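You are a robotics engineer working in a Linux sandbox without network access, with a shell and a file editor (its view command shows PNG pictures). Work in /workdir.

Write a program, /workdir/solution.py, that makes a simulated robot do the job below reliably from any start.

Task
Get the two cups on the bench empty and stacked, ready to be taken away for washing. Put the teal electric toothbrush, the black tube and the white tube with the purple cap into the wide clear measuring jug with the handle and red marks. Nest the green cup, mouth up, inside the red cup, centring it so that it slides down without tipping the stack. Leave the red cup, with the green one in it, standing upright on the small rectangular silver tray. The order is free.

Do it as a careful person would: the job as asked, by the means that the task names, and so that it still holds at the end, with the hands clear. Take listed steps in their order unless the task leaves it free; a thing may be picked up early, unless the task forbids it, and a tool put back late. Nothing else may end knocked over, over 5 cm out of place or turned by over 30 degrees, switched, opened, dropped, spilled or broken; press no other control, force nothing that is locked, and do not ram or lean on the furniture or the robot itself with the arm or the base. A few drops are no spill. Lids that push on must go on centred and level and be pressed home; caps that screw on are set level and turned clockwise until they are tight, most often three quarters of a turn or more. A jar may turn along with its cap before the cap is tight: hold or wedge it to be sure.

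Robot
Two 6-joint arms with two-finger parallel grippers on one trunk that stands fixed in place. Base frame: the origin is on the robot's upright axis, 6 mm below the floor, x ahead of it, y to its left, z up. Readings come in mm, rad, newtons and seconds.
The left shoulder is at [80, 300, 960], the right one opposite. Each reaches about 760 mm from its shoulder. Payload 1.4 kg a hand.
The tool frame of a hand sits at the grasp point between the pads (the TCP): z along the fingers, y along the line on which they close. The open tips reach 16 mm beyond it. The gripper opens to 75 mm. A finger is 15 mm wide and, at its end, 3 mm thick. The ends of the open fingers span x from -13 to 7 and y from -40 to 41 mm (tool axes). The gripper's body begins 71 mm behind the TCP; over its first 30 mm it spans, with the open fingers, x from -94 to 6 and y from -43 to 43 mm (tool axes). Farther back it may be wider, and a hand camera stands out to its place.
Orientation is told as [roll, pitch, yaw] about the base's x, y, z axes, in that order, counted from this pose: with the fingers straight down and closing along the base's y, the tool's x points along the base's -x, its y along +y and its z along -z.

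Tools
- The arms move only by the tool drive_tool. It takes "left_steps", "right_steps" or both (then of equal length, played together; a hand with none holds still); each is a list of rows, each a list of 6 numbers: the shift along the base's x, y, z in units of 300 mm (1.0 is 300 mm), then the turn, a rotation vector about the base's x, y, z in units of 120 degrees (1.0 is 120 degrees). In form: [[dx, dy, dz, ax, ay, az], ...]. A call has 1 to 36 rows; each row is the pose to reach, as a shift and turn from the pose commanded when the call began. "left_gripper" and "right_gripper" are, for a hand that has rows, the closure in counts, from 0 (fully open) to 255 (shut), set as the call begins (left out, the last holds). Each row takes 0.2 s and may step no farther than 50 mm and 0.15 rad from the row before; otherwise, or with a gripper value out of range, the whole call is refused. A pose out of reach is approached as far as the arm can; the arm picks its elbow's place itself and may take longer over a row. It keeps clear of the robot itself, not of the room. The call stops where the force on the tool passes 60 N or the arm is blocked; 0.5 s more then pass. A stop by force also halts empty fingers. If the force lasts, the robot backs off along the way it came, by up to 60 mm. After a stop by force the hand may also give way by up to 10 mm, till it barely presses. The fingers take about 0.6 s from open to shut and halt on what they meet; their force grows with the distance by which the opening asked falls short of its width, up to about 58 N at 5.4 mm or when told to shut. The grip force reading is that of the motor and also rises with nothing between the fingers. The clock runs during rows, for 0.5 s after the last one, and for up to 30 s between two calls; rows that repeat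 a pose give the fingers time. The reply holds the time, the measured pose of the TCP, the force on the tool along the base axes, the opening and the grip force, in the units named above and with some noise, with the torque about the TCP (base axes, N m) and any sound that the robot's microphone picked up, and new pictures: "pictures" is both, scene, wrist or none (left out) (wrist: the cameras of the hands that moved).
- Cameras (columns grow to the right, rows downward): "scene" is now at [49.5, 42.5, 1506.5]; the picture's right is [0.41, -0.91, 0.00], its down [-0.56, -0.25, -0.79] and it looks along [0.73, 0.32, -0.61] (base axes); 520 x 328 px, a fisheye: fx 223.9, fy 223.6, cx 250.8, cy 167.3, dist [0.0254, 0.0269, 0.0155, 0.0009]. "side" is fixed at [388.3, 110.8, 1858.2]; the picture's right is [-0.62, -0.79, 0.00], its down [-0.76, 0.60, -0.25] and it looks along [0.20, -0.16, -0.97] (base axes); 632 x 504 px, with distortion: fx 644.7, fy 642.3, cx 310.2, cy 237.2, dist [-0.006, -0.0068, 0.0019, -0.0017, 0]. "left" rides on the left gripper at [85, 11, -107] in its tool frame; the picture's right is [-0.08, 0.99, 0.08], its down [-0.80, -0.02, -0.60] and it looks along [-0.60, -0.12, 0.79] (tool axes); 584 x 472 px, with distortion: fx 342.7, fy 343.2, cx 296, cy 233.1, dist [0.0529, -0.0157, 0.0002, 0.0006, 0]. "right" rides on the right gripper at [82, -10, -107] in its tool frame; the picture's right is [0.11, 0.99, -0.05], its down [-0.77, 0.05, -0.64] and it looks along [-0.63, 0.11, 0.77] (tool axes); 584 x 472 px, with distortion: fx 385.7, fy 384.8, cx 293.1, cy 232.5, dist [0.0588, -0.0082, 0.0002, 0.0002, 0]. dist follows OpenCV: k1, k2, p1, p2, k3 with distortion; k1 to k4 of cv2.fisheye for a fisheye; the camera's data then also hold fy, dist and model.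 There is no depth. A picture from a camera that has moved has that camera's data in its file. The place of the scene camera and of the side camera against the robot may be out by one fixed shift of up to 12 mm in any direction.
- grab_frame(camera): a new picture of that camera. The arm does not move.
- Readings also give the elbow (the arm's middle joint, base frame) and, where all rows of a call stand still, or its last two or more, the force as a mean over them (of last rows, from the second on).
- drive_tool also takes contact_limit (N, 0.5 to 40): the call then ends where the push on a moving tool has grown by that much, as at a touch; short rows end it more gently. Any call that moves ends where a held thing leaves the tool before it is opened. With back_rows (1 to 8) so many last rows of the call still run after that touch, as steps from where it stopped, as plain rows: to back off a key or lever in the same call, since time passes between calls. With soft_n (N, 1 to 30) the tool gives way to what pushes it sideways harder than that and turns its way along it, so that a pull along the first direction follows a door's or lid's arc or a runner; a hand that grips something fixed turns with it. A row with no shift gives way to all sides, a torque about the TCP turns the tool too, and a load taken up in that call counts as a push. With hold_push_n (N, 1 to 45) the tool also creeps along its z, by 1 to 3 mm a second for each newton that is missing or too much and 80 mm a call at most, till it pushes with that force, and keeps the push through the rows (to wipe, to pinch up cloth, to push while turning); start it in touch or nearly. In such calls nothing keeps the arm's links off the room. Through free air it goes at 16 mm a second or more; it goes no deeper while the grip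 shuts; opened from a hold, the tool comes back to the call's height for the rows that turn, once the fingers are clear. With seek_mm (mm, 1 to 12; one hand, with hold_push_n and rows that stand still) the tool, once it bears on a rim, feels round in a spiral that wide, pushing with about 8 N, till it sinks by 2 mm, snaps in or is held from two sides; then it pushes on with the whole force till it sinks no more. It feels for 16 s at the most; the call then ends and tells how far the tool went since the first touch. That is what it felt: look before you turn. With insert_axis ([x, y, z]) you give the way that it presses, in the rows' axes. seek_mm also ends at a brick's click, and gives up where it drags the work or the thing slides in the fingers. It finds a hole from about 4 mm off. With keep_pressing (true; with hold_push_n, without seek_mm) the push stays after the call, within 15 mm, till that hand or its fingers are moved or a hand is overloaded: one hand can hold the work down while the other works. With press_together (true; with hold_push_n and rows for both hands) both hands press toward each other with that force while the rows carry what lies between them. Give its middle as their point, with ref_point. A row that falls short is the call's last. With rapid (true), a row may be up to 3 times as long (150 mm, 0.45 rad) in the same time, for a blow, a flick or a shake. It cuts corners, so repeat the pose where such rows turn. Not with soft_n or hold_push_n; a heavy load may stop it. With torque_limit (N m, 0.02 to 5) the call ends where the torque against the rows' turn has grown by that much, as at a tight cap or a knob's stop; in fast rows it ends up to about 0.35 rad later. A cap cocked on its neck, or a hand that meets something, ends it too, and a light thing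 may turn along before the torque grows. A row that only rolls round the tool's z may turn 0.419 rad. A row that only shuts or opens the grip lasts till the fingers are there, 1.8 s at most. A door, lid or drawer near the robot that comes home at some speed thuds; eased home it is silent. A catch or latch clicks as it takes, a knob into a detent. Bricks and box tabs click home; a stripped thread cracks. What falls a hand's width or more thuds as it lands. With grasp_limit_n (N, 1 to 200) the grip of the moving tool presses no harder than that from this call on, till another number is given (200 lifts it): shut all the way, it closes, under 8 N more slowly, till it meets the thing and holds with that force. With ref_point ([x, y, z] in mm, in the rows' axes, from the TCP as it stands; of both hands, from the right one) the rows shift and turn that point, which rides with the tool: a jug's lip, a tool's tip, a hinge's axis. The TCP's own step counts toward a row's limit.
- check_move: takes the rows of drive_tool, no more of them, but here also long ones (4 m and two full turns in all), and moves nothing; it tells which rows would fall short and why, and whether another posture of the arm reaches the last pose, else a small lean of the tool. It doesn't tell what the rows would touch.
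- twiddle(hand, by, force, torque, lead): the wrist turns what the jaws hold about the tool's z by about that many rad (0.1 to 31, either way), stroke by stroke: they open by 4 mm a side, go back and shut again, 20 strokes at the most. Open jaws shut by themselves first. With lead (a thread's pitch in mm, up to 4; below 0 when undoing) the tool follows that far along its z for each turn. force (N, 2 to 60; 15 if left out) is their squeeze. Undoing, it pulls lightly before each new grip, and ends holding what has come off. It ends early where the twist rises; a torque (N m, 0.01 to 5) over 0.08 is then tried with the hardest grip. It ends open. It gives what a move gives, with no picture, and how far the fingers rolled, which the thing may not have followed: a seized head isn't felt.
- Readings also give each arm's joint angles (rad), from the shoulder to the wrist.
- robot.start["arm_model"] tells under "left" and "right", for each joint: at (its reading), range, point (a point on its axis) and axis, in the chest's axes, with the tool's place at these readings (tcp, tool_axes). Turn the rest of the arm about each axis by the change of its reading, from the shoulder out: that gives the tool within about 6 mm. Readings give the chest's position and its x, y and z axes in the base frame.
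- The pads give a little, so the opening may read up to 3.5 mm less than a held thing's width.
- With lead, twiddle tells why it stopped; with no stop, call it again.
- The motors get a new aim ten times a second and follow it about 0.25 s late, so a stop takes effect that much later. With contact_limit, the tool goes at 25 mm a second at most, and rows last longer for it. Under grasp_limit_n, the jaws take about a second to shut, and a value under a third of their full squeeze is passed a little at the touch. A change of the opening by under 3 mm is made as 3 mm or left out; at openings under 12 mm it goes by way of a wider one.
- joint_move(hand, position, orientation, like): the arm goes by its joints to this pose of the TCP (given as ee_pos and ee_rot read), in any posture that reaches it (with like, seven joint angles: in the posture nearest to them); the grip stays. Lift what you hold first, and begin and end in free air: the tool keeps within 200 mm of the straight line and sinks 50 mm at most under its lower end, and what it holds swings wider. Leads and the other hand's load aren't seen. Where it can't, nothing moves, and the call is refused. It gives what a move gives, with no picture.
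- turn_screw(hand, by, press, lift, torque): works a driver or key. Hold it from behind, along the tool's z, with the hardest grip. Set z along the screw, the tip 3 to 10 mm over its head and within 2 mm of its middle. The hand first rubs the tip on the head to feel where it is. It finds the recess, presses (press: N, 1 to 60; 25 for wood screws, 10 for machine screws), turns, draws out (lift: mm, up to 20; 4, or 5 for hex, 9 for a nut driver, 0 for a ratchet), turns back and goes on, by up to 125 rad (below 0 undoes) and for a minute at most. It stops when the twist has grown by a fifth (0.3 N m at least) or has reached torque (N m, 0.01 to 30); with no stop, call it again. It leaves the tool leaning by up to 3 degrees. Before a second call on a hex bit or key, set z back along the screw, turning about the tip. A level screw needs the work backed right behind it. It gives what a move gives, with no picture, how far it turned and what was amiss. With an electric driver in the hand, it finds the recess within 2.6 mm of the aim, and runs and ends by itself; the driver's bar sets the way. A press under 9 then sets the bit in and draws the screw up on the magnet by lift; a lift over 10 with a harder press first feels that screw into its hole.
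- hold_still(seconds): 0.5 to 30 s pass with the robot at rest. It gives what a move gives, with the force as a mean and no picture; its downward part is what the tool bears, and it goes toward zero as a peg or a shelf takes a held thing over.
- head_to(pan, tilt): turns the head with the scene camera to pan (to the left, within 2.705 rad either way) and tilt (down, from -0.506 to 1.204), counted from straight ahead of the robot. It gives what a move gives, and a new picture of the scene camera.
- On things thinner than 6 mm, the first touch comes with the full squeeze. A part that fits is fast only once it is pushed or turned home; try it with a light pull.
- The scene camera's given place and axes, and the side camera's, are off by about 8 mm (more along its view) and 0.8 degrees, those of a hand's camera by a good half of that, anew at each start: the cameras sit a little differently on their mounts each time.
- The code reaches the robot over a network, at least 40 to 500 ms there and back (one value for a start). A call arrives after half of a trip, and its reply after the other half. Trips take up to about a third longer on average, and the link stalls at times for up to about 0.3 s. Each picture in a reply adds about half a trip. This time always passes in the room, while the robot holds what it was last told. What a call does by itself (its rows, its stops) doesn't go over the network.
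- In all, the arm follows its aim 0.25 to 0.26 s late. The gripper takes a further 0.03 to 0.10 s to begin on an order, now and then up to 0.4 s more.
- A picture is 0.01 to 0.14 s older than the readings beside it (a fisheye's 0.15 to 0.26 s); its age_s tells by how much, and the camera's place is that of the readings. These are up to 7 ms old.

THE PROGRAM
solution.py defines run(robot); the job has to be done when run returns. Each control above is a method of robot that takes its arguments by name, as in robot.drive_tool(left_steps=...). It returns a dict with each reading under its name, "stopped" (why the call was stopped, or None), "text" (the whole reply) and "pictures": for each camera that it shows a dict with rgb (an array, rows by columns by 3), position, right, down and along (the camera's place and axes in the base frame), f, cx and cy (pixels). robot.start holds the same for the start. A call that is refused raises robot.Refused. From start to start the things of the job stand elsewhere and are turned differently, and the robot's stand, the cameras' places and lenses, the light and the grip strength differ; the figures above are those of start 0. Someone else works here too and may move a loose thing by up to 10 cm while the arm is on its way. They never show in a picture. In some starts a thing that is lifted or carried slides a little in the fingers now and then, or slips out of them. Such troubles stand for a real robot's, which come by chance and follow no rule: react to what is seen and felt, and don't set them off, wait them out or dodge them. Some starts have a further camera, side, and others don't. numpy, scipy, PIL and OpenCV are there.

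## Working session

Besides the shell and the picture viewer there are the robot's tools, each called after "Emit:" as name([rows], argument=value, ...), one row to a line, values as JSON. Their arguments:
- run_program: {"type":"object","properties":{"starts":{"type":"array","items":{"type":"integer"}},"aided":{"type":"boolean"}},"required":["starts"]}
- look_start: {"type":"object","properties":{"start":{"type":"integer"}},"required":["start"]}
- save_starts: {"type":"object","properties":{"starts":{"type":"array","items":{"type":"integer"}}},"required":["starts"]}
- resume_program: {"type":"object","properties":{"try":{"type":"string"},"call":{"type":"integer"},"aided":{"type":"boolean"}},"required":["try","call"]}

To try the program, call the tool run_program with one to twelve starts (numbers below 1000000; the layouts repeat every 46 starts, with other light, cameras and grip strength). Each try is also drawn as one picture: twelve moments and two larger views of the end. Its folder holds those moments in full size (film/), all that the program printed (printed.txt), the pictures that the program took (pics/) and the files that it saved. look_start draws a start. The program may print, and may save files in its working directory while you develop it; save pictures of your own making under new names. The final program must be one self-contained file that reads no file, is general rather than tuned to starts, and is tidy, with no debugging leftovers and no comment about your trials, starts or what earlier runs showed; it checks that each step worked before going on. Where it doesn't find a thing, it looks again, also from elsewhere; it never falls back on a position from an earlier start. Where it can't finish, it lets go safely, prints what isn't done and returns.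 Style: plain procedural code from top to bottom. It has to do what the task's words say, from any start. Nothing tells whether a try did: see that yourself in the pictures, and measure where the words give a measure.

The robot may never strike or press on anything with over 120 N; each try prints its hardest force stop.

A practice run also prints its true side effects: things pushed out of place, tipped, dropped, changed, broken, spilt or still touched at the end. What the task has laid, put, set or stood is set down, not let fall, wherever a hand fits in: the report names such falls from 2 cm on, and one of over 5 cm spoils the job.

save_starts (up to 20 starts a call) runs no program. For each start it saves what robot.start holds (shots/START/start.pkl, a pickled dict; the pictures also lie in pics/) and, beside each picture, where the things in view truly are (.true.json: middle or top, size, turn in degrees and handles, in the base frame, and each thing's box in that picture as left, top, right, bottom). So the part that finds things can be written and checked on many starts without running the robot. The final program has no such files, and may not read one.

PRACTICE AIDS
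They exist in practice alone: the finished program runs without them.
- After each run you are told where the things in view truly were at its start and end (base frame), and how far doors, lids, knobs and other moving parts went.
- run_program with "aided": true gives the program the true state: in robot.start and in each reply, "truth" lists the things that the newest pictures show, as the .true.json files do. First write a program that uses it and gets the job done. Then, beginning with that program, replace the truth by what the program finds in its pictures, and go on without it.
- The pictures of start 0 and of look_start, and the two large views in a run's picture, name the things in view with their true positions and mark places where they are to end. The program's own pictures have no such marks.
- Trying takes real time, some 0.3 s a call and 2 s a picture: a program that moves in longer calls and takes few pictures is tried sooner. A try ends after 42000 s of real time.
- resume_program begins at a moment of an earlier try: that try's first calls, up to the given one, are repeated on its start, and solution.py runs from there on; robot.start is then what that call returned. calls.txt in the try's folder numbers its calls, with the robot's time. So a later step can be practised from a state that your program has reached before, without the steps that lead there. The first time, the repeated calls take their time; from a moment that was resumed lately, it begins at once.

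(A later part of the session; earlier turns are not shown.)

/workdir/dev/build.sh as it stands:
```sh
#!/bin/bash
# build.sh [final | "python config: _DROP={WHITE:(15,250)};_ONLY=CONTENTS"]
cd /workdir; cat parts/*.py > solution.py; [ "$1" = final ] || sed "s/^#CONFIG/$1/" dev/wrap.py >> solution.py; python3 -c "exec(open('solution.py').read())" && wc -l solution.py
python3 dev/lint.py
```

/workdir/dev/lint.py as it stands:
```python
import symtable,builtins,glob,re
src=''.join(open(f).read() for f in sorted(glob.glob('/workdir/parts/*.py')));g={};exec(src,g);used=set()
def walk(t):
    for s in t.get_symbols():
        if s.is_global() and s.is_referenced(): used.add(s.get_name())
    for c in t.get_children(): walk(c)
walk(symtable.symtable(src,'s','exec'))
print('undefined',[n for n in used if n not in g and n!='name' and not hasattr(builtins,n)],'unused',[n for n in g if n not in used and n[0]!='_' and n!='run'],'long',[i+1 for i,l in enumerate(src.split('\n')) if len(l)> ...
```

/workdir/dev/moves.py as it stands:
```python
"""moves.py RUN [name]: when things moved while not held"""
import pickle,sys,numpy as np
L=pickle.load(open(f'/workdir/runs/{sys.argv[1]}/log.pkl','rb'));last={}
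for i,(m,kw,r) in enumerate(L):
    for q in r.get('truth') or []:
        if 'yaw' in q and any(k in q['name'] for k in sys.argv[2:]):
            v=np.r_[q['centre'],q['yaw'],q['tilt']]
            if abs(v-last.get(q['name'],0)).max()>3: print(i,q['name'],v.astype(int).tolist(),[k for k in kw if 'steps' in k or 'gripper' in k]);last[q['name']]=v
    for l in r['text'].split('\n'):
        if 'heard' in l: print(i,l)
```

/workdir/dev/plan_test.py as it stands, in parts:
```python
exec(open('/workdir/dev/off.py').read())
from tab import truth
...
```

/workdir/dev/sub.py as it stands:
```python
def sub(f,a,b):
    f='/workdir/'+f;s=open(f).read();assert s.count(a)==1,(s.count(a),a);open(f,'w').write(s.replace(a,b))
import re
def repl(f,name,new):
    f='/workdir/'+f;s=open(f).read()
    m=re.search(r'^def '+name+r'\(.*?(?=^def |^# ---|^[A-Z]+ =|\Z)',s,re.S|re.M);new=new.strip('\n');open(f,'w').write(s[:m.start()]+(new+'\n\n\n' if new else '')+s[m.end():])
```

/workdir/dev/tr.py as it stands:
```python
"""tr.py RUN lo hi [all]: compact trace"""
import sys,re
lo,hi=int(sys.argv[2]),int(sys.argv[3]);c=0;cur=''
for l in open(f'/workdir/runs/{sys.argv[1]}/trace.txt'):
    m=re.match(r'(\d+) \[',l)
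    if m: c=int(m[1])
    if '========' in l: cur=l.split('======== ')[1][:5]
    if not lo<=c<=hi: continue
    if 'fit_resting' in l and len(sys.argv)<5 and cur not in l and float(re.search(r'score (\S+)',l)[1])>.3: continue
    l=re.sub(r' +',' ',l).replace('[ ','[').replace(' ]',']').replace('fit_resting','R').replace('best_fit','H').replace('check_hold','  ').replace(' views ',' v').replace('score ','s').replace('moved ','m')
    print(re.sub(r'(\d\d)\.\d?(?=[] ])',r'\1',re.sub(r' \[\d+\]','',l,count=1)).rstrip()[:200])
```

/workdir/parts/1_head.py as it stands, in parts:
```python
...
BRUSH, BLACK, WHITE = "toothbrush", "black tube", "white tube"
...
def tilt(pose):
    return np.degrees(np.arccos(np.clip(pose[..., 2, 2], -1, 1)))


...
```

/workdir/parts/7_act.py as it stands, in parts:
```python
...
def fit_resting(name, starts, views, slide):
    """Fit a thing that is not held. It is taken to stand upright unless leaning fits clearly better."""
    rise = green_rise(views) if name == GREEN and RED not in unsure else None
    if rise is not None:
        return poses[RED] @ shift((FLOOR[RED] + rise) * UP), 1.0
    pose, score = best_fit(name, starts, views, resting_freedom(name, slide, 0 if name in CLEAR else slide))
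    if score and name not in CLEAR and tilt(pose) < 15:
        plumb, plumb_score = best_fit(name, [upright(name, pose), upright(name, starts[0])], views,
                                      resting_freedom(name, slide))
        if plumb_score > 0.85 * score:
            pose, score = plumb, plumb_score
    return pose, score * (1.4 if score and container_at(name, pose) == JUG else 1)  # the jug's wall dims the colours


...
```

```bash
cd /workdir; python3 dev/moves.py 053_start114 "measuring jug" "hair gel tube" "electric toothbrush" | tail -32; python3 dev/tr.py 053_start114 190 345 | grep -v False| cut -c1-150
```

```text
0 electric toothbrush [541, 15, 934, 109, 0] []
0 measuring jug [657, -251, 898, 150, 0] []
0 hair gel tube [655, -259, 891, -79, 34] []
74 electric toothbrush [543, 17, 1041, 109, 1] ['right_steps']
80 electric toothbrush [656, -141, 1097, 135, 2] ['right_steps']
81 electric toothbrush [638, -260, 1104, 149, 2] ['right_steps']
87 electric toothbrush [638, -254, 1100, 83, 0] ['right_steps']
88 electric toothbrush [637, -254, 1094, 83, 0] ['right_steps']
91 electric toothbrush [638, -253, 1042, 83, 1] ['right_steps']
101 electric toothbrush [633, -252, 934, 86, 1] ['right_steps']
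101 measuring jug [641, -257, 898, 158, 0] ['right_steps']
101 hair gel tube [665, -280, 892, 9, 30] ['right_steps']
103 electric toothbrush [635, -254, 939, 85, 1] ['right_steps']
104 hair gel tube [667, -279, 892, 5, 30] ['right_steps']
107 electric toothbrush [637, -253, 934, 85, 2] ['right_steps']
107 hair gel tube [665, -280, 892, 1, 32] ['right_steps']
238 measuring jug [640, -261, 898, 155, 0] ['right_steps']
238 hair gel tube [655, -284, 890, -31, 36] ['right_steps']
241 electric toothbrush [626, -255, 933, 85, 0] ['right_steps']
241 hair gel tube [642, -289, 892, -65, 32] ['right_steps']
193 set_fingers right 0 -> 56 F 16.7
194 glide right miss [1. 1.2 -13] [-1.3 1.1 0.1] lead [0. -0.5 -0.3 -1.1 0. 0.] F [-0.8, 0.6, -4.5]
196 settle right miss [0.1 -0.1 -2.] [-0.6 0.4 0.] lead [-0. -1.1 -0.3 -1.7 0. -0.] F [4.5, 5.9, -3.0]
198 H black [572 99 943] tilt 1.0 err [0.1 -0.6 -0.4] ttilt 1 dyaw -0 s0.36 m1.7 v2
200 R jug [669 -257 897] tilt 0.0 err [17 4.7 2.5] ttilt 0 s0.22 m3.1 v1
Trouble: not seen where expected: jug @200
208 R white [845 -396 840] tilt 89 err [182 -116 -48] ttilt 32 dyaw 6 s0.30 m0.5 v4
215 R white [844 -396 839] tilt 89 err [181 -116 -49] ttilt 32 dyaw 5 s0.29 m0.6 v4
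227 H black [666 -257 1081] tilt 1.2 err [0.9 1.4 -1.8] ttilt 1 dyaw -2 s0.47 m2.4 v3
227    True gap 56 hold [0.5 -4.5 175] h-84 p94
227 R white [848 -395 840] tilt 89 err [185 -115 -48] ttilt 32 dyaw 8 s0.28 m1.4 v3
234 H black [671 -253 1080] tilt 1.0 err [2.1 2.4 -0.1] ttilt 0 dyaw -2 s0.45 m2.2 v2
237 H black [670 -253 1022] tilt 0.3 err [0.2 2.5 -3.2] ttilt 0 dyaw -5 s0.40 m2.1 v2
238 glide right miss [-0.9 2.9 45] [0.5 -7.2 0.6] lead [-0.1 -1. -0.4 -2.6 0. -0.1] F [-0.5, -0.1, 3.9]
238 settle right miss [-0.9 2.9 45] [0.5 -7.2 0.6] lead [-0. -0.7 -0.3 -1.8 0. -0.1] F [-0.5, -0.1, 3.9]
240 H black [672 -252 974] tilt 1.3 err [-0.6 -0.2 -5.6] ttilt 3 dyaw -2 s0.38 m20 v2
240    True gap 56 hold [0.6 -5.9 176] h-85 p101
241 glide right miss [1.6 2.8 -12] [-0.1 2.3 0.4] lead [-0. -0.7 -0.3 -1.8 0. -0.1] F [0.0, -0.8, -5.0]
Trouble: the black tube doesn't go in @241
250 set_fingers right 65 -> 65 F 0.1
253 R black [585 98 915] tilt 0.0 err [-1.3 -0.1 -2.] ttilt 0 dyaw 1 s0.30 m10 v2
Trouble: the black tube can't be set down as it is held @254
268 R white [846 -396 841] tilt 88 err [206 -107 -47] ttilt 32 dyaw 72 s0.28 m1.9 v6
268 R black [587 98 917] tilt 0.0 err [0.7 -0.2 -0.6] ttilt 0 dyaw 0 s0.47 m4.7 v6
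268 plan_move ======== white tube left cost inf width 46 [848 -442 839] h107 p118 stop None
268 plan_move ======== black tube right cost 5.8 width 55 [591 98 996] h-5 p85 stop None
272 R black [586 98 917] tilt 0.0 err [-0.2 -0.9 -0.4] ttilt 0 dyaw -6 s0.42 m1.1 v1
278 R black [587 98 917] tilt 0.0 err [0.1 -0.4 -0.4] ttilt 0 dyaw -1 s0.49 m0.6 v3
278 R white [839 -396 839] tilt 89 err [199 -107 -49] ttilt 32 dyaw 69 s0.12 m1.4 v3
Trouble: not seen where expected: white tube @278
285 R black [587 98 917] tilt 0.0 err [0.3 -0.2 -0.5] ttilt 0 dyaw 0 s0.43 m0.2 v4
285 R white [848 -398 839] tilt 90 err [207 -109 -49] ttilt 32 dyaw 76 s0.26 m133 v4
285 plan_move ======== black tube right cost 7.9 width 55 [591 98 997] h-6 p85 stop None
289 R black [586 99 917] tilt 0.0 err [-0.3 0.1 -0.5] ttilt 0 dyaw 1 s0.51 m0.7 v1
295 R black [587 99 918] tilt 0.0 err [0.9 0.2 0.3] ttilt 0 dyaw -0 s0.56 m1.1 v3
300 R black [589 99 918] tilt 0.0 err [1.9 0.8 0.8] ttilt 0 dyaw -1 s0.55 m1.3 v2
302 set_fingers right 0 -> 56 F 16.9
303 glide right miss [1.2 0.3 -13] [-1.6 1. 0.1] lead [0. -0.5 -0.3 -1.1 0. 0.] F [-0.3, 0.0, -6.2]
304 settle right miss [0.2 0.3 -4.5] [-0.4 0.4 0.2] lead [0. -0.9 -0.3 -1.2 0.1 0.2] F [3.6, 2.7, -2.9]
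306 H black [585 100 941] tilt 2.6 err [0.4 0.5 3.2] ttilt 1 dyaw -0 s0.53 m5.6 v2
306    True gap 56 hold [-0.5 -3.2 174] h-90 p87
312 travel right miss [-1.2 0.7 -9.5] [0.1 2.1 -0.2] lead [0. -0.9 -0.3 -1.2 0.1 0.2] F [5.7, 1.2, 0.0]
317 H black [668 -248 1076] tilt 0.8 err [0.5 1.7 -0.6] ttilt 0 dyaw 1 s0.60 m3.8 v3
317    True gap 56 hold [0.5 -5. 177] h-91 p86
318 travel right miss [-0.7 0.9 -6.4] [0.2 1.4 0.3] lead [0. -0.9 -0.3 -1.2 0.1 0.2] F [5.6, 0.2, -1.0]
319 glide right miss [-1.4 1.3 -8.6] [0.1 2.1 0.] lead [0. -0.9 -0.3 -1.2 0.1 0.2] F [8.2, -0.1, 0.4]
325 H black [665 -259 1080] tilt 1.2 err [0.8 0.4 -1.2] ttilt 1 dyaw -1 s0.53 m2.4 v2
328 H black [663 -259 1021] tilt 0.3 err [-0.3 0. -0.9] ttilt 0 dyaw -0 s0.47 m1.9 v2
333 H black [667 -258 930] tilt 2.4 err [0.4 -2.1 -1.4] ttilt 3 dyaw -0 s0.25 m6.2 v2
335 set_fingers right 66 -> 65 F 0.0
338 R black [672 -253 920] tilt 0.0 err [-1. 1.5 -1.] ttilt 0 dyaw 1 s0.42 m8.9 v2
341 R black [671 -253 920] tilt 0.0 err [-1.2 1.5 -1.] ttilt 0 dyaw 1 s0.43 m8.8 v2
341 plan_move ======== red cup left cost 7.5 width 7 [681 68 909] h-25 p60 stop None
342 set_fingers left 29 -> 29 F 0.1
344 R red c [666 38 869] tilt 0.0 err [-0.5 0.6 -0.7] ttilt 0 s0.60 m1.4 v1
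```

```bash
cd /workdir; cat > /tmp/e.py <<'E'
import sys;sys.path.insert(0,'/workdir/dev')
from sub import *
f='parts/7_act.py'
sub(f,'''    return pose, score * (1.4 if''','''    if score and name == WHITE and tilt(pose) > 60:  # much that is white and level looks rather like it
        score *= 0.7
    return pose, score * (1.4 if''')
E
python3 /tmp/e.py; dev/build.sh
```

```text
1809 solution.py
undefined [] unused ['build_edges'] long []
```

Emit:
resume_program(try="052_start114", call=103, aided=true)

```text
start 114: the program ran to its end; ended at 1429 s after 481 calls; force stops 0; side effects: none; picture: runs/054_start114/film.png
truly, at the start (base frame, mm): electric toothbrush middle [541.0, 15.0, 934.0], turned 109.0 degrees; measuring jug middle [658.0, -251.0, 898.0], turned 150.0 degrees; face wash tube middle [669.0, 38.0, 926.0], turned 86.0 degrees; hair gel tube middle [693.0, -121.0, 888.0], turned -84.0 degrees; rinse mug middle [541.0, 15.0, 868.0], turned 109.0 degrees; red cup middle [669.0, 38.0, 873.0], turned 86.0 degrees; jewellery tray middle [667.0, 182.0, 834.0], turned 114.0 degrees; gold bangle middle [584.0, 401.0, 831.0], turned 96.0 degrees; silver locket middle [576.0, 480.0, 832.0], turned 96.0 degrees; polish drawer middle [599.0, 400.0, 704.0], slid to 0.0 (shut 0.0, open 240.0); toothbrush head middle [549.0, 17.0, 1031.0], turned to 0.0 degrees (shut 0.0, open 360.0); wide middle drawer middle [649.0, -100.0, 722.0], slid to 0.0 (shut 0.0, open 240.0); water beaker middle [786.0, 343.0, 891.0], turned 96.0 degrees; brush drawer middle [599.0, 400.0, 554.0], slid to 0.0 (shut 0.0, open 240.0); lipstick cap middle [776.0, -160.0, 877.0], turned -119.0 degrees; lipstick middle [776.0, -160.0, 859.0], turned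 -119.0 degrees
truly, at the end (base frame, mm): electric toothbrush middle [642.0, -242.0, 933.0], turned 72.0 degrees; measuring jug middle [657.0, -251.0, 898.0], turned 150.0 degrees; face wash tube middle [680.0, -235.0, 925.0], turned 121.0 degrees; hair gel tube middle [662.0, -277.0, 891.0], turned -61.0 degrees; rinse mug middle [667.0, 180.0, 877.0], turned 132.0 degrees; red cup middle [667.0, 180.0, 877.0], turned 96.0 degrees; jewellery tray middle [669.0, 181.0, 834.0], turned 113.0 degrees; toothbrush head middle [649.0, -244.0, 1030.0], turned to 0.1 degrees (shut 0.0, open 360.0); gold bangle middle [584.0, 401.0, 831.0], turned 96.0 degrees; silver locket middle [576.0, 480.0, 832.0], turned 96.0 degrees
truly, parts that move: polish drawer slides from 0 (shut) to 240 (open) mm: 0 at the start, 0 to 0 on the way, 0 at the end; toothbrush head turns from 0 (shut) to 360 (open) degrees: 0 at the start, 0 to 0.1 on the way, 0.1 at the end; wide middle drawer slides from 0 (shut) to 240 (open) mm: 0 at the start, 0 to 0 on the way, 0 at the end; brush drawer slides from 0 (shut) to 240 (open) mm: 0 at the start, 0 to 0 on the way, 0 at the end; toothbrush button slides from 0 (shut) to 3 (open) mm: -0 at the start, -0 to -0 on the way, -0 at the end; hair dryer switch turns from 0 (shut) to 50 (open) degrees: -0 at the start, -0 to -0 on the way, -0 at the end; wax heat dial turns from 0 (shut) to 140 (open) degrees: 0 at the start, 0 to 0 on the way, 0 at the end; cleaner start button slides from 0 (shut) to 3 (open) mm: -0 at the start, -0 to -0 on the way, -0 at the end
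Done.
```

Emit:
run_program(starts=[96,114,97,99,103,105,106,111], aided=true)

```text
start 96: the program ran to its end; ended at 1248 s after 495 calls; force stops 0; side effects: none; picture: runs/055_start96/film.png
truly, at the start (base frame, mm): electric toothbrush middle [554.0, 83.0, 926.0], turned 67.0 degrees; measuring jug middle [664.0, -115.0, 890.0], turned 90.0 degrees; face wash tube middle [672.0, 58.0, 918.0], turned 96.0 degrees; hair gel tube middle [536.0, -65.0, 880.0], turned -38.0 degrees; rinse mug middle [554.0, 83.0, 861.0], turned 67.0 degrees; red cup middle [672.0, 58.0, 866.0], turned 96.0 degrees; jewellery tray middle [666.0, 209.0, 826.0], turned 20.0 degrees; gold bangle middle [656.0, 379.0, 823.0], turned 84.0 degrees; toothbrush button middle [571.0, 76.0, 918.0], slid to -0.0 (shut 0.0, open 3.0); toothbrush head middle [561.0, 80.0, 1023.0], turned to 0.0 degrees (shut 0.0, open 360.0); silver locket middle [665.0, 458.0, 824.0], turned 84.0 degrees; wide middle drawer middle [616.0, -125.0, 714.0], slid to 0.0 (shut 0.0, open 240.0); polish drawer middle [671.0, 375.0, 696.0], slid to 0.0 (shut 0.0, open 240.0); lipstick cap middle [753.0, -260.0, 869.0], turned -96.0 degrees; lipstick middle [753.0, -260.0, 851.0], turned -96.0 degrees; red nail tips middle [770.0, -338.0, 831.0], turned -96.0 degrees
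truly, at the end (base frame, mm): electric toothbrush middle [647.0, -108.0, 925.0], turned 31.0 degrees; measuring jug middle [664.0, -115.0, 890.0], turned 90.0 degrees; face wash tube middle [663.0, -153.0, 917.0], turned 2.0 degrees; hair gel tube middle [689.0, -116.0, 884.0], turned -51.0 degrees; rinse mug middle [671.0, 209.0, 870.0], turned 112.0 degrees; red cup middle [671.0, 209.0, 870.0], turned 144.0 degrees; jewellery tray middle [666.0, 209.0, 826.0], turned 20.0 degrees; toothbrush head middle [651.0, -114.0, 1022.0], turned to 0.0 degrees (shut 0.0, open 360.0); toothbrush button middle [656.0, -123.0, 917.0], slid to -0.0 (shut 0.0, open 3.0); gold bangle middle [656.0, 379.0, 823.0], turned 84.0 degrees; silver locket middle [665.0, 458.0, 824.0], turned 84.0 degrees; lipstick cap middle [753.0, -260.0, 869.0], turned -96.0 degrees
truly, parts that move: toothbrush button slides from 0 (shut) to 3 (open) mm: -0 at the start, -0 to -0 on the way, -0 at the end; toothbrush head turns from 0 (shut) to 360 (open) degrees: 0 at the start, 0 to 0 on the way, 0 at the end; wide middle drawer slides from 0 (shut) to 240 (open) mm: 0 at the start, 0 to 0 on the way, 0 at the end; polish drawer slides from 0 (shut) to 240 (open) mm: 0 at the start, 0 to 0 on the way, 0 at the end; roller drawer slides from 0 (shut) to 240 (open) mm: 0 at the start, 0 to 0 on the way, 0 at the end; hair dryer switch turns from 0 (shut) to 50 (open) degrees: -0 at the start, -0 to -0 on the way, -0 at the end; wax heat dial turns from 0 (shut) to 140 (open) degrees: 0 at the start, 0 to 0 on the way, 0 at the end; cleaner start button slides from 0 (shut) to 3 (open) mm: -0 at the start, -0 to -0 on the way, -0 at the end
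Trouble: the black tube slipped out of the fingers @169
Trouble: the black tube slipped out of the fingers @201
Trouble: the green cup slipped out of the fingers @374
Trouble: not seen where expected: green cup @396
Done.

start 114: the program ran to its end; ended at 1270 s after 509 calls; force stops 0; side effects: jewellery tray was pushed out of place; picture: runs/055_start114/film.png
truly, at the start (base frame, mm): electric toothbrush middle [541.0, 15.0, 934.0], turned 109.0 degrees; measuring jug middle [658.0, -251.0, 898.0], turned 150.0 degrees; face wash tube middle [669.0, 38.0, 926.0], turned 86.0 degrees; hair gel tube middle [693.0, -121.0, 888.0], turned -84.0 degrees; rinse mug middle [541.0, 15.0, 868.0], turned 109.0 degrees; red cup middle [669.0, 38.0, 873.0], turned 86.0 degrees; jewellery tray middle [667.0, 182.0, 834.0], turned 114.0 degrees; gold bangle middle [584.0, 401.0, 831.0], turned 96.0 degrees; silver locket middle [576.0, 480.0, 832.0], turned 96.0 degrees; polish drawer middle [599.0, 400.0, 704.0], slid to 0.0 (shut 0.0, open 240.0); toothbrush head middle [549.0, 17.0, 1031.0], turned to 0.0 degrees (shut 0.0, open 360.0); wide middle drawer middle [649.0, -100.0, 722.0], slid to 0.0 (shut 0.0, open 240.0); water beaker middle [786.0, 343.0, 891.0], turned 96.0 degrees; brush drawer middle [599.0, 400.0, 554.0], slid to 0.0 (shut 0.0, open 240.0); lipstick cap middle [776.0, -160.0, 877.0], turned -119.0 degrees; lipstick middle [776.0, -160.0, 859.0], turned -119.0 degrees
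truly, at the end (base frame, mm): electric toothbrush middle [661.0, -287.0, 933.0], turned 136.0 degrees; measuring jug middle [658.0, -251.0, 898.0], turned 150.0 degrees; face wash tube middle [647.0, -245.0, 925.0], turned 57.0 degrees; hair gel tube middle [685.0, -255.0, 892.0], turned -84.0 degrees; rinse mug middle [683.0, 278.0, 877.0], turned -46.0 degrees; red cup middle [683.0, 278.0, 877.0], turned 98.0 degrees; jewellery tray middle [698.0, 264.0, 834.0], turned 143.0 degrees; toothbrush head middle [666.0, -281.0, 1030.0], turned to 0.0 degrees (shut 0.0, open 360.0); toothbrush button middle [674.0, -274.0, 925.0], slid to -0.0 (shut 0.0, open 3.0); gold bangle middle [584.0, 401.0, 831.0], turned 96.0 degrees; silver locket middle [576.0, 480.0, 832.0], turned 96.0 degrees
truly, parts that move: polish drawer slides from 0 (shut) to 240 (open) mm: 0 at the start, 0 to 0 on the way, 0 at the end; toothbrush head turns from 0 (shut) to 360 (open) degrees: 0 at the start, 0 to 0 on the way, 0 at the end; wide middle drawer slides from 0 (shut) to 240 (open) mm: 0 at the start, 0 to 0 on the way, 0 at the end; brush drawer slides from 0 (shut) to 240 (open) mm: 0 at the start, 0 to 0 on the way, 0 at the end; toothbrush button slides from 0 (shut) to 3 (open) mm: -0 at the start, -0 to -0 on the way, -0 at the end; hair dryer switch turns from 0 (shut) to 50 (open) degrees: -0 at the start, -0 to -0 on the way, -0 at the end; wax heat dial turns from 0 (shut) to 140 (open) degrees: 0 at the start, 0 to 0 on the way, 0 at the end; cleaner start button slides from 0 (shut) to 3 (open) mm: -0 at the start, -0 to -0 on the way, -0 at the end
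Trouble: the white tube doesn't go in @89
Trouble: the black tube slipped out of the fingers @253
Trouble: the green cup slipped out of the fingers @395
Done.

start 97: the program ran to its end; ended at 970 s after 389 calls; force stops 0; side effects: none; picture: runs/055_start97/film.png
truly, at the start (base frame, mm): electric toothbrush middle [541.0, 77.0, 938.0], turned 101.0 degrees; measuring jug middle [612.0, -200.0, 902.0], turned -22.0 degrees; face wash tube middle [663.0, 53.0, 930.0], turned 91.0 degrees; hair gel tube middle [527.0, -4.0, 892.0], turned -7.0 degrees; rinse mug middle [541.0, 77.0, 872.0], turned 101.0 degrees; red cup middle [663.0, 53.0, 877.0], turned 91.0 degrees; jewellery tray middle [614.0, 259.0, 838.0], turned 29.0 degrees; gold bangle middle [606.0, 383.0, 835.0], turned 90.0 degrees; polish drawer middle [582.0, 380.0, 708.0], slid to 39.0 (shut 0.0, open 240.0); silver locket middle [606.0, 462.0, 836.0], turned 90.0 degrees; toothbrush head middle [548.0, 79.0, 1035.0], turned to 0.0 degrees (shut 0.0, open 360.0); wide middle drawer middle [617.0, -123.0, 726.0], slid to 0.0 (shut 0.0, open 240.0); lipstick cap middle [766.0, -244.0, 881.0], turned -90.0 degrees; lipstick middle [766.0, -244.0, 863.0], turned -90.0 degrees; brush drawer middle [591.0, 380.0, 558.0], slid to 30.1 (shut 0.0, open 240.0); red nail tips middle [791.0, -319.0, 843.0], turned -90.0 degrees
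truly, at the end (base frame, mm): electric toothbrush middle [581.0, -173.0, 937.0], turned 74.0 degrees; measuring jug middle [612.0, -200.0, 902.0], turned -22.0 degrees; face wash tube middle [594.0, -221.0, 929.0], turned 5.0 degrees; hair gel tube middle [616.0, -184.0, 896.0], turned -84.0 degrees; rinse mug middle [614.0, 258.0, 881.0], turned 139.0 degrees; red cup middle [614.0, 258.0, 881.0], turned 139.0 degrees; jewellery tray middle [614.0, 259.0, 838.0], turned 29.0 degrees; toothbrush head middle [588.0, -175.0, 1034.0], turned to -0.0 degrees (shut 0.0, open 360.0); toothbrush button middle [598.0, -178.0, 929.0], slid to -0.0 (shut 0.0, open 3.0); gold bangle middle [606.0, 383.0, 835.0], turned 90.0 degrees; silver locket middle [606.0, 462.0, 836.0], turned 90.0 degrees; polish drawer middle [582.0, 380.0, 708.0], slid to 39.0 (shut 0.0, open 240.0)
truly, parts that move: polish drawer slides from 0 (shut) to 240 (open) mm: 39 at the start, 39 to 39 on the way, 39 at the end; toothbrush head turns from 0 (shut) to 360 (open) degrees: 0 at the start, 0 to 0 on the way, -0 at the end; wide middle drawer slides from 0 (shut) to 240 (open) mm: 0 at the start, 0 to 0 on the way, 0 at the end; brush drawer slides from 0 (shut) to 240 (open) mm: 30.1 at the start, 30.1 to 30.1 on the way, 30.1 at the end; toothbrush button slides from 0 (shut) to 3 (open) mm: -0 at the start, -0 to -0 on the way, -0 at the end; hair dryer switch turns from 0 (shut) to 50 (open) degrees: -0 at the start, -0 to -0 on the way, -0 at the end; wax heat dial turns from 0 (shut) to 140 (open) degrees: 0 at the start, 0 to 0 on the way, 0 at the end; roller heater switch turns from 0 (shut) to 50 (open) degrees: -0 at the start, -0 to -0 on the way, -0 at the end
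Done.

start 99: the program ran to its end; ended at 1156 s after 420 calls; force stops 0; side effects: none; picture: runs/055_start99/film.png
truly, at the start (base frame, mm): electric toothbrush middle [532.0, 4.0, 931.0], turned 87.0 degrees; measuring jug middle [552.0, -262.0, 895.0], turned -72.0 degrees; face wash tube middle [644.0, -19.0, 923.0], turned 68.0 degrees; hair gel tube middle [501.0, -93.0, 885.0], turned -110.0 degrees; rinse mug middle [532.0, 4.0, 865.0], turned 87.0 degrees; red cup middle [644.0, -19.0, 870.0], turned 68.0 degrees; jewellery tray middle [630.0, 264.0, 831.0], turned 132.0 degrees; nail polish cap middle [582.0, 336.0, 720.0], turned -90.0 degrees; nail polish cap middle [584.0, 376.0, 720.0], turned -86.0 degrees; nail polish middle [582.0, 336.0, 687.0], turned -90.0 degrees; gold bangle middle [638.0, 432.0, 828.0], turned 85.0 degrees; nail polish cap middle [593.0, 462.0, 720.0], turned -97.0 degrees; polish drawer middle [609.0, 432.0, 701.0], slid to 43.8 (shut 0.0, open 240.0); nail polish cap middle [598.0, 502.0, 720.0], turned -105.0 degrees; silver locket middle [645.0, 511.0, 829.0], turned 85.0 degrees; hair roller middle [518.0, -506.0, 695.0], turned -90.0 degrees
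truly, at the end (base frame, mm): electric toothbrush middle [533.0, -283.0, 930.0], turned 51.0 degrees; measuring jug middle [540.0, -323.0, 895.0], turned -72.0 degrees; face wash tube middle [518.0, -326.0, 922.0], turned 130.0 degrees; hair gel tube middle [557.0, -313.0, 889.0], turned -93.0 degrees; rinse mug middle [631.0, 263.0, 874.0], turned 118.0 degrees; red cup middle [630.0, 263.0, 874.0], turned 118.0 degrees; jewellery tray middle [626.0, 261.0, 831.0], turned 132.0 degrees; toothbrush head middle [539.0, -288.0, 1027.0], turned to 0.0 degrees (shut 0.0, open 360.0); toothbrush button middle [547.0, -295.0, 922.0], slid to -0.0 (shut 0.0, open 3.0); gold bangle middle [638.0, 432.0, 828.0], turned 85.0 degrees; lipstick cap middle [690.0, -184.0, 874.0], turned -110.0 degrees; lipstick middle [690.0, -184.0, 856.0], turned -110.0 degrees; silver locket middle [645.0, 511.0, 829.0], turned 85.0 degrees
truly, parts that move: polish drawer slides from 0 (shut) to 240 (open) mm: 43.8 at the start, 43.8 to 43.8 on the way, 43.8 at the end; toothbrush head turns from 0 (shut) to 360 (open) degrees: 0 at the start, 0 to 0 on the way, 0 at the end; roller drawer slides from 0 (shut) to 240 (open) mm: 46.6 at the start, 46.6 to 46.6 on the way, 46.6 at the end; toothbrush button slides from 0 (shut) to 3 (open) mm: -0 at the start, -0 to -0 on the way, -0 at the end; wide middle drawer slides from 0 (shut) to 240 (open) mm: 0 at the start, 0 to 0 on the way, 0 at the end; hair dryer switch turns from 0 (shut) to 50 (open) degrees: -0 at the start, -0 to -0 on the way, -0 at the end; wax heat dial turns from 0 (shut) to 140 (open) degrees: 0 at the start, 0 to 0 on the way, 0 at the end; roller heater switch turns from 0 (shut) to 50 (open) degrees: -0 at the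 start, -0 to -0 on the way, -0 at the end
Trouble: not seen where expected: jug @64
Trouble: the black tube slipped out of the fingers @198
Done.

start 103: the program ran to its end; ended at 1047 s after 387 calls; force stops 0; side effects: none; picture: runs/055_start103/film.png
truly, at the start (base frame, mm): electric toothbrush middle [553.0, 41.0, 926.0], turned 100.0 degrees; measuring jug middle [671.0, -161.0, 890.0], turned 91.0 degrees; face wash tube middle [664.0, 18.0, 917.0], turned 80.0 degrees; hair gel tube middle [543.0, -143.0, 880.0], turned 33.0 degrees; rinse mug middle [553.0, 41.0, 860.0], turned 100.0 degrees; red cup middle [664.0, 18.0, 865.0], turned 80.0 degrees; jewellery tray middle [600.0, 219.0, 825.0], turned 163.0 degrees; gold bangle middle [612.0, 457.0, 822.0], turned 91.0 degrees; silver locket middle [611.0, 537.0, 823.0], turned 91.0 degrees; toothbrush head middle [561.0, 42.0, 1022.0], turned to 0.0 degrees (shut 0.0, open 360.0); polish drawer middle [627.0, 454.0, 695.0], slid to 0.0 (shut 0.0, open 240.0); wide middle drawer middle [633.0, -48.0, 714.0], slid to 0.0 (shut 0.0, open 240.0); roller drawer middle [641.0, -550.0, 695.0], slid to 0.0 (shut 0.0, open 240.0); water beaker middle [809.0, 326.0, 882.0], turned 91.0 degrees; lipstick cap middle [774.0, -124.0, 869.0], turned -124.0 degrees; lipstick middle [774.0, -124.0, 851.0], turned -124.0 degrees
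truly, at the end (base frame, mm): electric toothbrush middle [662.0, -202.0, 925.0], turned 139.0 degrees; measuring jug middle [671.0, -161.0, 890.0], turned 91.0 degrees; face wash tube middle [646.0, -171.0, 916.0], turned 57.0 degrees; hair gel tube middle [689.0, -172.0, 884.0], turned 76.0 degrees; rinse mug middle [604.0, 219.0, 869.0], turned 126.0 degrees; red cup middle [604.0, 219.0, 869.0], turned 126.0 degrees; jewellery tray middle [600.0, 219.0, 825.0], turned 163.0 degrees; toothbrush head middle [667.0, -196.0, 1021.0], turned to 0.0 degrees (shut 0.0, open 360.0); toothbrush button middle [674.0, -188.0, 916.0], slid to -0.0 (shut 0.0, open 3.0); gold bangle middle [612.0, 457.0, 822.0], turned 91.0 degrees; silver locket middle [611.0, 537.0, 823.0], turned 91.0 degrees
truly, parts that move: toothbrush head turns from 0 (shut) to 360 (open) degrees: 0 at the start, 0 to 0 on the way, 0 at the end; polish drawer slides from 0 (shut) to 240 (open) mm: 0 at the start, 0 to 0 on the way, 0 at the end; wide middle drawer slides from 0 (shut) to 240 (open) mm: 0 at the start, 0 to 0 on the way, 0 at the end; roller drawer slides from 0 (shut) to 240 (open) mm: 0 at the start, 0 to 0 on the way, 0 at the end; toothbrush button slides from 0 (shut) to 3 (open) mm: -0 at the start, -0 to -0 on the way, -0 at the end; hair dryer switch turns from 0 (shut) to 50 (open) degrees: -0 at the start, -0 to -0 on the way, -0 at the end; wax heat dial turns from 0 (shut) to 140 (open) degrees: 0 at the start, 0 to 0 on the way, 0 at the end; cleaner start button slides from 0 (shut) to 3 (open) mm: -0 at the start, -0 to -0 on the way, -0 at the end
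Trouble: not seen where expected: white tube @67
Trouble: the white tube doesn't go in @122
Done.

start 105: the program ran to its end; ended at 1010 s after 380 calls; force stops 0; side effects: none; picture: runs/055_start105/film.png
truly, at the start (base frame, mm): electric toothbrush middle [569.0, -48.0, 936.0], turned 75.0 degrees; measuring jug middle [585.0, -326.0, 900.0], turned -91.0 degrees; face wash tube middle [703.0, -123.0, 927.0], turned 82.0 degrees; hair gel tube middle [516.0, -137.0, 890.0], turned 89.0 degrees; rinse mug middle [569.0, -48.0, 870.0], turned 75.0 degrees; red cup middle [703.0, -123.0, 875.0], turned 82.0 degrees; jewellery tray middle [578.0, 141.0, 835.0], turned -35.0 degrees; gold bangle middle [623.0, 325.0, 832.0], turned 86.0 degrees; silver locket middle [629.0, 405.0, 833.0], turned 86.0 degrees; wide middle drawer middle [600.0, -180.0, 724.0], slid to 0.0 (shut 0.0, open 240.0); polish drawer middle [638.0, 321.0, 705.0], slid to 0.0 (shut 0.0, open 240.0); lipstick cap middle [696.0, -352.0, 879.0], turned -112.0 degrees; lipstick middle [696.0, -352.0, 861.0], turned -112.0 degrees; toothbrush head middle [576.0, -50.0, 1032.0], turned to 0.0 degrees (shut 0.0, open 360.0); wax tin middle [785.0, -217.0, 860.0], turned -103.0 degrees; brush drawer middle [638.0, 321.0, 555.0], slid to 0.0 (shut 0.0, open 240.0)
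truly, at the end (base frame, mm): electric toothbrush middle [578.0, -282.0, 935.0], turned 47.0 degrees; measuring jug middle [585.0, -326.0, 900.0], turned -91.0 degrees; face wash tube middle [567.0, -330.0, 926.0], turned 132.0 degrees; hair gel tube middle [606.0, -311.0, 894.0], turned 84.0 degrees; rinse mug middle [579.0, 143.0, 879.0], turned 105.0 degrees; red cup middle [580.0, 143.0, 879.0], turned 104.0 degrees; jewellery tray middle [578.0, 142.0, 835.0], turned -35.0 degrees; toothbrush head middle [584.0, -288.0, 1031.0], turned to -0.0 degrees (shut 0.0, open 360.0); toothbrush button middle [592.0, -295.0, 926.0], slid to -0.0 (shut 0.0, open 3.0); gold bangle middle [623.0, 325.0, 832.0], turned 86.0 degrees; silver locket middle [629.0, 405.0, 833.0], turned 86.0 degrees; lipstick cap middle [696.0, -352.0, 879.0], turned -112.0 degrees; lipstick middle [696.0, -352.0, 861.0], turned -112.0 degrees
truly, parts that move: wide middle drawer slides from 0 (shut) to 240 (open) mm: 0 at the start, 0 to 0 on the way, 0 at the end; polish drawer slides from 0 (shut) to 240 (open) mm: 0 at the start, 0 to 0 on the way, 0 at the end; toothbrush head turns from 0 (shut) to 360 (open) degrees: 0 at the start, 0 to 0 on the way, -0 at the end; brush drawer slides from 0 (shut) to 240 (open) mm: 0 at the start, 0 to 0 on the way, 0 at the end; toothbrush button slides from 0 (shut) to 3 (open) mm: -0 at the start, -0 to -0 on the way, -0 at the end; wax heat dial turns from 0 (shut) to 140 (open) degrees: 0 at the start, 0 to 0 on the way, 0 at the end; roller heater switch turns from 0 (shut) to 50 (open) degrees: -0 at the start, -0 to -0 on the way, -0 at the end; roller heater lid turns from 0 (shut) to 95 (open) degrees: -0 at the start, -0 to -0 on the way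, -0 at the end
Done.

start 106: the program ran to its end; ended at 950 s after 331 calls; force stops 0; side effects: none; picture: runs/055_start106/film.png
truly, at the start (base frame, mm): electric toothbrush middle [526.0, -15.0, 920.0], turned 83.0 degrees; measuring jug middle [620.0, -183.0, 884.0], turned -91.0 degrees; face wash tube middle [666.0, -28.0, 912.0], turned 106.0 degrees; hair gel tube middle [508.0, -241.0, 874.0], turned -42.0 degrees; rinse mug middle [526.0, -15.0, 854.0], turned 83.0 degrees; red cup middle [666.0, -28.0, 859.0], turned 106.0 degrees; jewellery tray middle [598.0, 209.0, 820.0], turned 7.0 degrees; gold bangle middle [612.0, 350.0, 817.0], turned 89.0 degrees; polish drawer middle [627.0, 347.0, 690.0], slid to 0.0 (shut 0.0, open 240.0); wide middle drawer middle [615.0, -155.0, 708.0], slid to 0.0 (shut 0.0, open 240.0); toothbrush head middle [533.0, -16.0, 1017.0], turned to 0.0 degrees (shut 0.0, open 360.0); lipstick cap middle [737.0, -226.0, 863.0], turned -119.0 degrees; lipstick middle [737.0, -226.0, 845.0], turned -119.0 degrees; red nail tips middle [786.0, -354.0, 825.0], turned -91.0 degrees; water beaker middle [805.0, 298.0, 877.0], turned 89.0 degrees; brush drawer middle [627.0, 347.0, 540.0], slid to 0.0 (shut 0.0, open 240.0)
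truly, at the end (base frame, mm): electric toothbrush middle [608.0, -144.0, 919.0], turned 68.0 degrees; measuring jug middle [620.0, -183.0, 884.0], turned -91.0 degrees; face wash tube middle [604.0, -190.0, 911.0], turned 116.0 degrees; hair gel tube middle [640.0, -162.0, 878.0], turned -72.0 degrees; rinse mug middle [603.0, 210.0, 863.0], turned 108.0 degrees; red cup middle [602.0, 210.0, 863.0], turned 142.0 degrees; jewellery tray middle [598.0, 209.0, 820.0], turned 7.0 degrees; toothbrush head middle [615.0, -147.0, 1016.0], turned to 0.0 degrees (shut 0.0, open 360.0); toothbrush button middle [625.0, -151.0, 911.0], slid to -0.0 (shut 0.0, open 3.0); gold bangle middle [612.0, 350.0, 817.0], turned 89.0 degrees; silver locket middle [613.0, 430.0, 818.0], turned 89.0 degrees; lipstick cap middle [737.0, -226.0, 863.0], turned -119.0 degrees
truly, parts that move: polish drawer slides from 0 (shut) to 240 (open) mm: 0 at the start, 0 to 0 on the way, 0 at the end; wide middle drawer slides from 0 (shut) to 240 (open) mm: 0 at the start, 0 to 0 on the way, 0 at the end; toothbrush head turns from 0 (shut) to 360 (open) degrees: 0 at the start, 0 to 0 on the way, 0 at the end; brush drawer slides from 0 (shut) to 240 (open) mm: 0 at the start, 0 to 0 on the way, 0 at the end; roller drawer slides from 0 (shut) to 240 (open) mm: 27.1 at the start, 27.1 to 27.1 on the way, 27.1 at the end; toothbrush button slides from 0 (shut) to 3 (open) mm: -0 at the start, -0 to -0 on the way, -0 at the end; hair dryer switch turns from 0 (shut) to 50 (open) degrees: -0 at the start, -0 to -0 on the way, -0 at the end; wax heat dial turns from 0 (shut) to 140 (open) degrees: 0 at the start, 0 to 0 on the way, 0 at the end
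Done.

start 111: the program ran to its end; ended at 956 s after 323 calls; force stops 0; side effects: none; picture: runs/055_start111/film.png
truly, at the start (base frame, mm): electric toothbrush middle [509.0, -28.0, 928.0], turned 80.0 degrees; measuring jug middle [599.0, -268.0, 892.0], turned -169.0 degrees; face wash tube middle [637.0, -52.0, 919.0], turned 73.0 degrees; hair gel tube middle [538.0, -130.0, 882.0], turned -57.0 degrees; rinse mug middle [509.0, -28.0, 862.0], turned 80.0 degrees; red cup middle [637.0, -52.0, 867.0], turned 73.0 degrees; jewellery tray middle [629.0, 124.0, 827.0], turned -49.0 degrees; gold bangle middle [562.0, 435.0, 824.0], turned 92.0 degrees; silver locket middle [559.0, 515.0, 825.0], turned 92.0 degrees; hair roller middle [504.0, -461.0, 691.0], turned -92.0 degrees; polish drawer middle [577.0, 433.0, 697.0], slid to 0.0 (shut 0.0, open 240.0); toothbrush head middle [517.0, -30.0, 1024.0], turned to 0.0 degrees (shut 0.0, open 360.0); hair roller middle [560.0, -510.0, 693.0], turned -83.0 degrees; wide middle drawer middle [595.0, -69.0, 716.0], slid to 0.0 (shut 0.0, open 240.0); red nail tips middle [738.0, -293.0, 833.0], turned -122.0 degrees; lipstick cap middle [731.0, -208.0, 870.0], turned -100.0 degrees
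truly, at the end (base frame, mm): electric toothbrush middle [610.0, -234.0, 927.0], turned 48.0 degrees; measuring jug middle [599.0, -268.0, 892.0], turned -169.0 degrees; face wash tube middle [593.0, -283.0, 918.0], turned 132.0 degrees; hair gel tube middle [627.0, -267.0, 886.0], turned -107.0 degrees; rinse mug middle [632.0, 127.0, 871.0], turned 104.0 degrees; red cup middle [631.0, 127.0, 871.0], turned 105.0 degrees; jewellery tray middle [629.0, 124.0, 827.0], turned -49.0 degrees; toothbrush head middle [616.0, -239.0, 1023.0], turned to 0.0 degrees (shut 0.0, open 360.0); toothbrush button middle [623.0, -246.0, 918.0], slid to -0.0 (shut 0.0, open 3.0); gold bangle middle [562.0, 435.0, 824.0], turned 92.0 degrees; silver locket middle [559.0, 515.0, 825.0], turned 92.0 degrees; lipstick cap middle [731.0, -208.0, 870.0], turned -100.0 degrees
truly, parts that move: polish drawer slides from 0 (shut) to 240 (open) mm: 0 at the start, 0 to 0 on the way, 0 at the end; toothbrush head turns from 0 (shut) to 360 (open) degrees: 0 at the start, 0 to 0 on the way, 0 at the end; wide middle drawer slides from 0 (shut) to 240 (open) mm: 0 at the start, 0 to 0 on the way, 0 at the end; hair dryer switch turns from 0 (shut) to 50 (open) degrees: -0 at the start, -0 to -0 on the way, -0 at the end; toothbrush button slides from 0 (shut) to 3 (open) mm: -0 at the start, -0 to -0 on the way, -0 at the end; roller drawer slides from 0 (shut) to 240 (open) mm: 45.9 at the start, 45.9 to 45.9 on the way, 45.9 at the end; wax heat dial turns from 0 (shut) to 140 (open) degrees: 0 at the start, 0 to 0 on the way, 0 at the end; cleaner start button slides from 0 (shut) to 3 (open) mm: -0 at the start, -0 to -0 on the way, -0 at the end
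Done.
```

```bash
cd /workdir && ls && ls runs 2>/dev/null | tail -5; cat dev/build.sh; wc -l parts/*
```

```text
cache
dev
parts
pics
runs
shots
solution.py
start0
055_start111
055_start114
055_start96
055_start97
055_start99
#!/bin/bash
# build.sh [final | "python config: _DROP={WHITE:(15,250)};_ONLY=CONTENTS"]
cd /workdir; cat parts/*.py > solution.py; [ "$1" = final ] || sed "s/^#CONFIG/$1/" dev/wrap.py >> solution.py; python3 -c "exec(open('solution.py').read())" && wc -l solution.py
python3 dev/lint.py
  272 parts/1_head.py
  101 parts/2_shapes.py
  182 parts/3_pictures.py
  223 parts/4_find.py
  353 parts/5_plan.py
  140 parts/6_move.py
  452 parts/7_act.py
 1723 total
```

```bash
cd /workdir && python dev/moves.py 055_start114 "jewellery tray" "red cup" "rinse mug" 2>&1 | tail -60
```

```text
0 rinse mug [541, 15, 868, 109, 0] []
0 red cup [669, 38, 873, 86, 0] []
0 jewellery tray [667, 182, 834, 114, 0] []
343 red cup [665, 42, 874, 78, 1] ['left_steps', 'left_gripper']
344 red cup [668, 42, 904, 77, 1] ['left_steps']
350 red cup [664, 183, 911, 103, 1] ['left_steps']
356 red cup [670, 180, 915, 101, 1] ['left_steps']
357 red cup [670, 180, 907, 101, 1] ['left_steps']
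359 red cup [668, 181, 901, 102, 1] ['left_steps']
365 red cup [668, 180, 888, 102, 1] ['left_steps']
368 red cup [668, 180, 878, 102, 1] ['left_steps']
388 rinse mug [536, 16, 887, 109, 1] ['left_steps']
389 rinse mug [538, 15, 894, 109, 1] ['left_steps']
395 rinse mug [555, 111, 859, -123, 86] ['left_steps']
395 red cup [679, 275, 877, 102, 0] ['left_steps']
395 jewellery tray [698, 264, 834, 143, 0] ['left_steps']
396 rinse mug [547, 112, 858, -30, 86] ['left_steps', 'left_gripper']
397 rinse mug [543, 112, 858, -20, 87] ['left_steps']
427 rinse mug [541, 110, 877, -35, 82] ['left_steps']
435 rinse mug [603, 229, 976, -42, 24] ['left_steps']
436 rinse mug [680, 281, 995, -33, 3] ['left_steps']
442 rinse mug [673, 289, 989, -24, 2] ['left_steps']
443 rinse mug [675, 289, 983, -23, 2] ['left_steps']
444 rinse mug [675, 285, 979, -24, 2] ['left_steps']
445 rinse mug [679, 284, 986, -25, 1] ['left_steps']
447 rinse mug [673, 283, 979, -25, 2] ['left_steps']
448 rinse mug [682, 282, 996, -25, 1] ['left_steps']
449 rinse mug [681, 280, 987, -25, 1] ['left_steps']
452 rinse mug [680, 280, 954, -25, 1] ['left_steps']
456 rinse mug [679, 281, 900, -25, 1] ['left_steps']
456 red cup [679, 280, 877, 103, 0] ['left_steps']
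460 rinse mug [681, 282, 895, -25, 2] ['left_steps']
465 rinse mug [679, 281, 895, -29, 2] ['left_steps', 'left_gripper']
465 red cup [678, 280, 877, 99, 0] ['left_steps', 'left_gripper']
466 rinse mug [677, 281, 907, -29, 2] ['left_steps']
467 rinse mug [682, 280, 915, -29, 2] ['left_steps']
468 rinse mug [676, 281, 909, -29, 2] ['left_steps']
469 rinse mug [680, 281, 911, -29, 2] ['left_steps']
470 rinse mug [679, 277, 912, -44, 2] ['left_steps']
472 rinse mug [681, 278, 894, -44, 3] ['left_steps']
473 rinse mug [683, 278, 877, -46, 0] ['left_steps', 'left_gripper']
473 red cup [683, 278, 877, 98, 0] ['left_steps', 'left_gripper']
```

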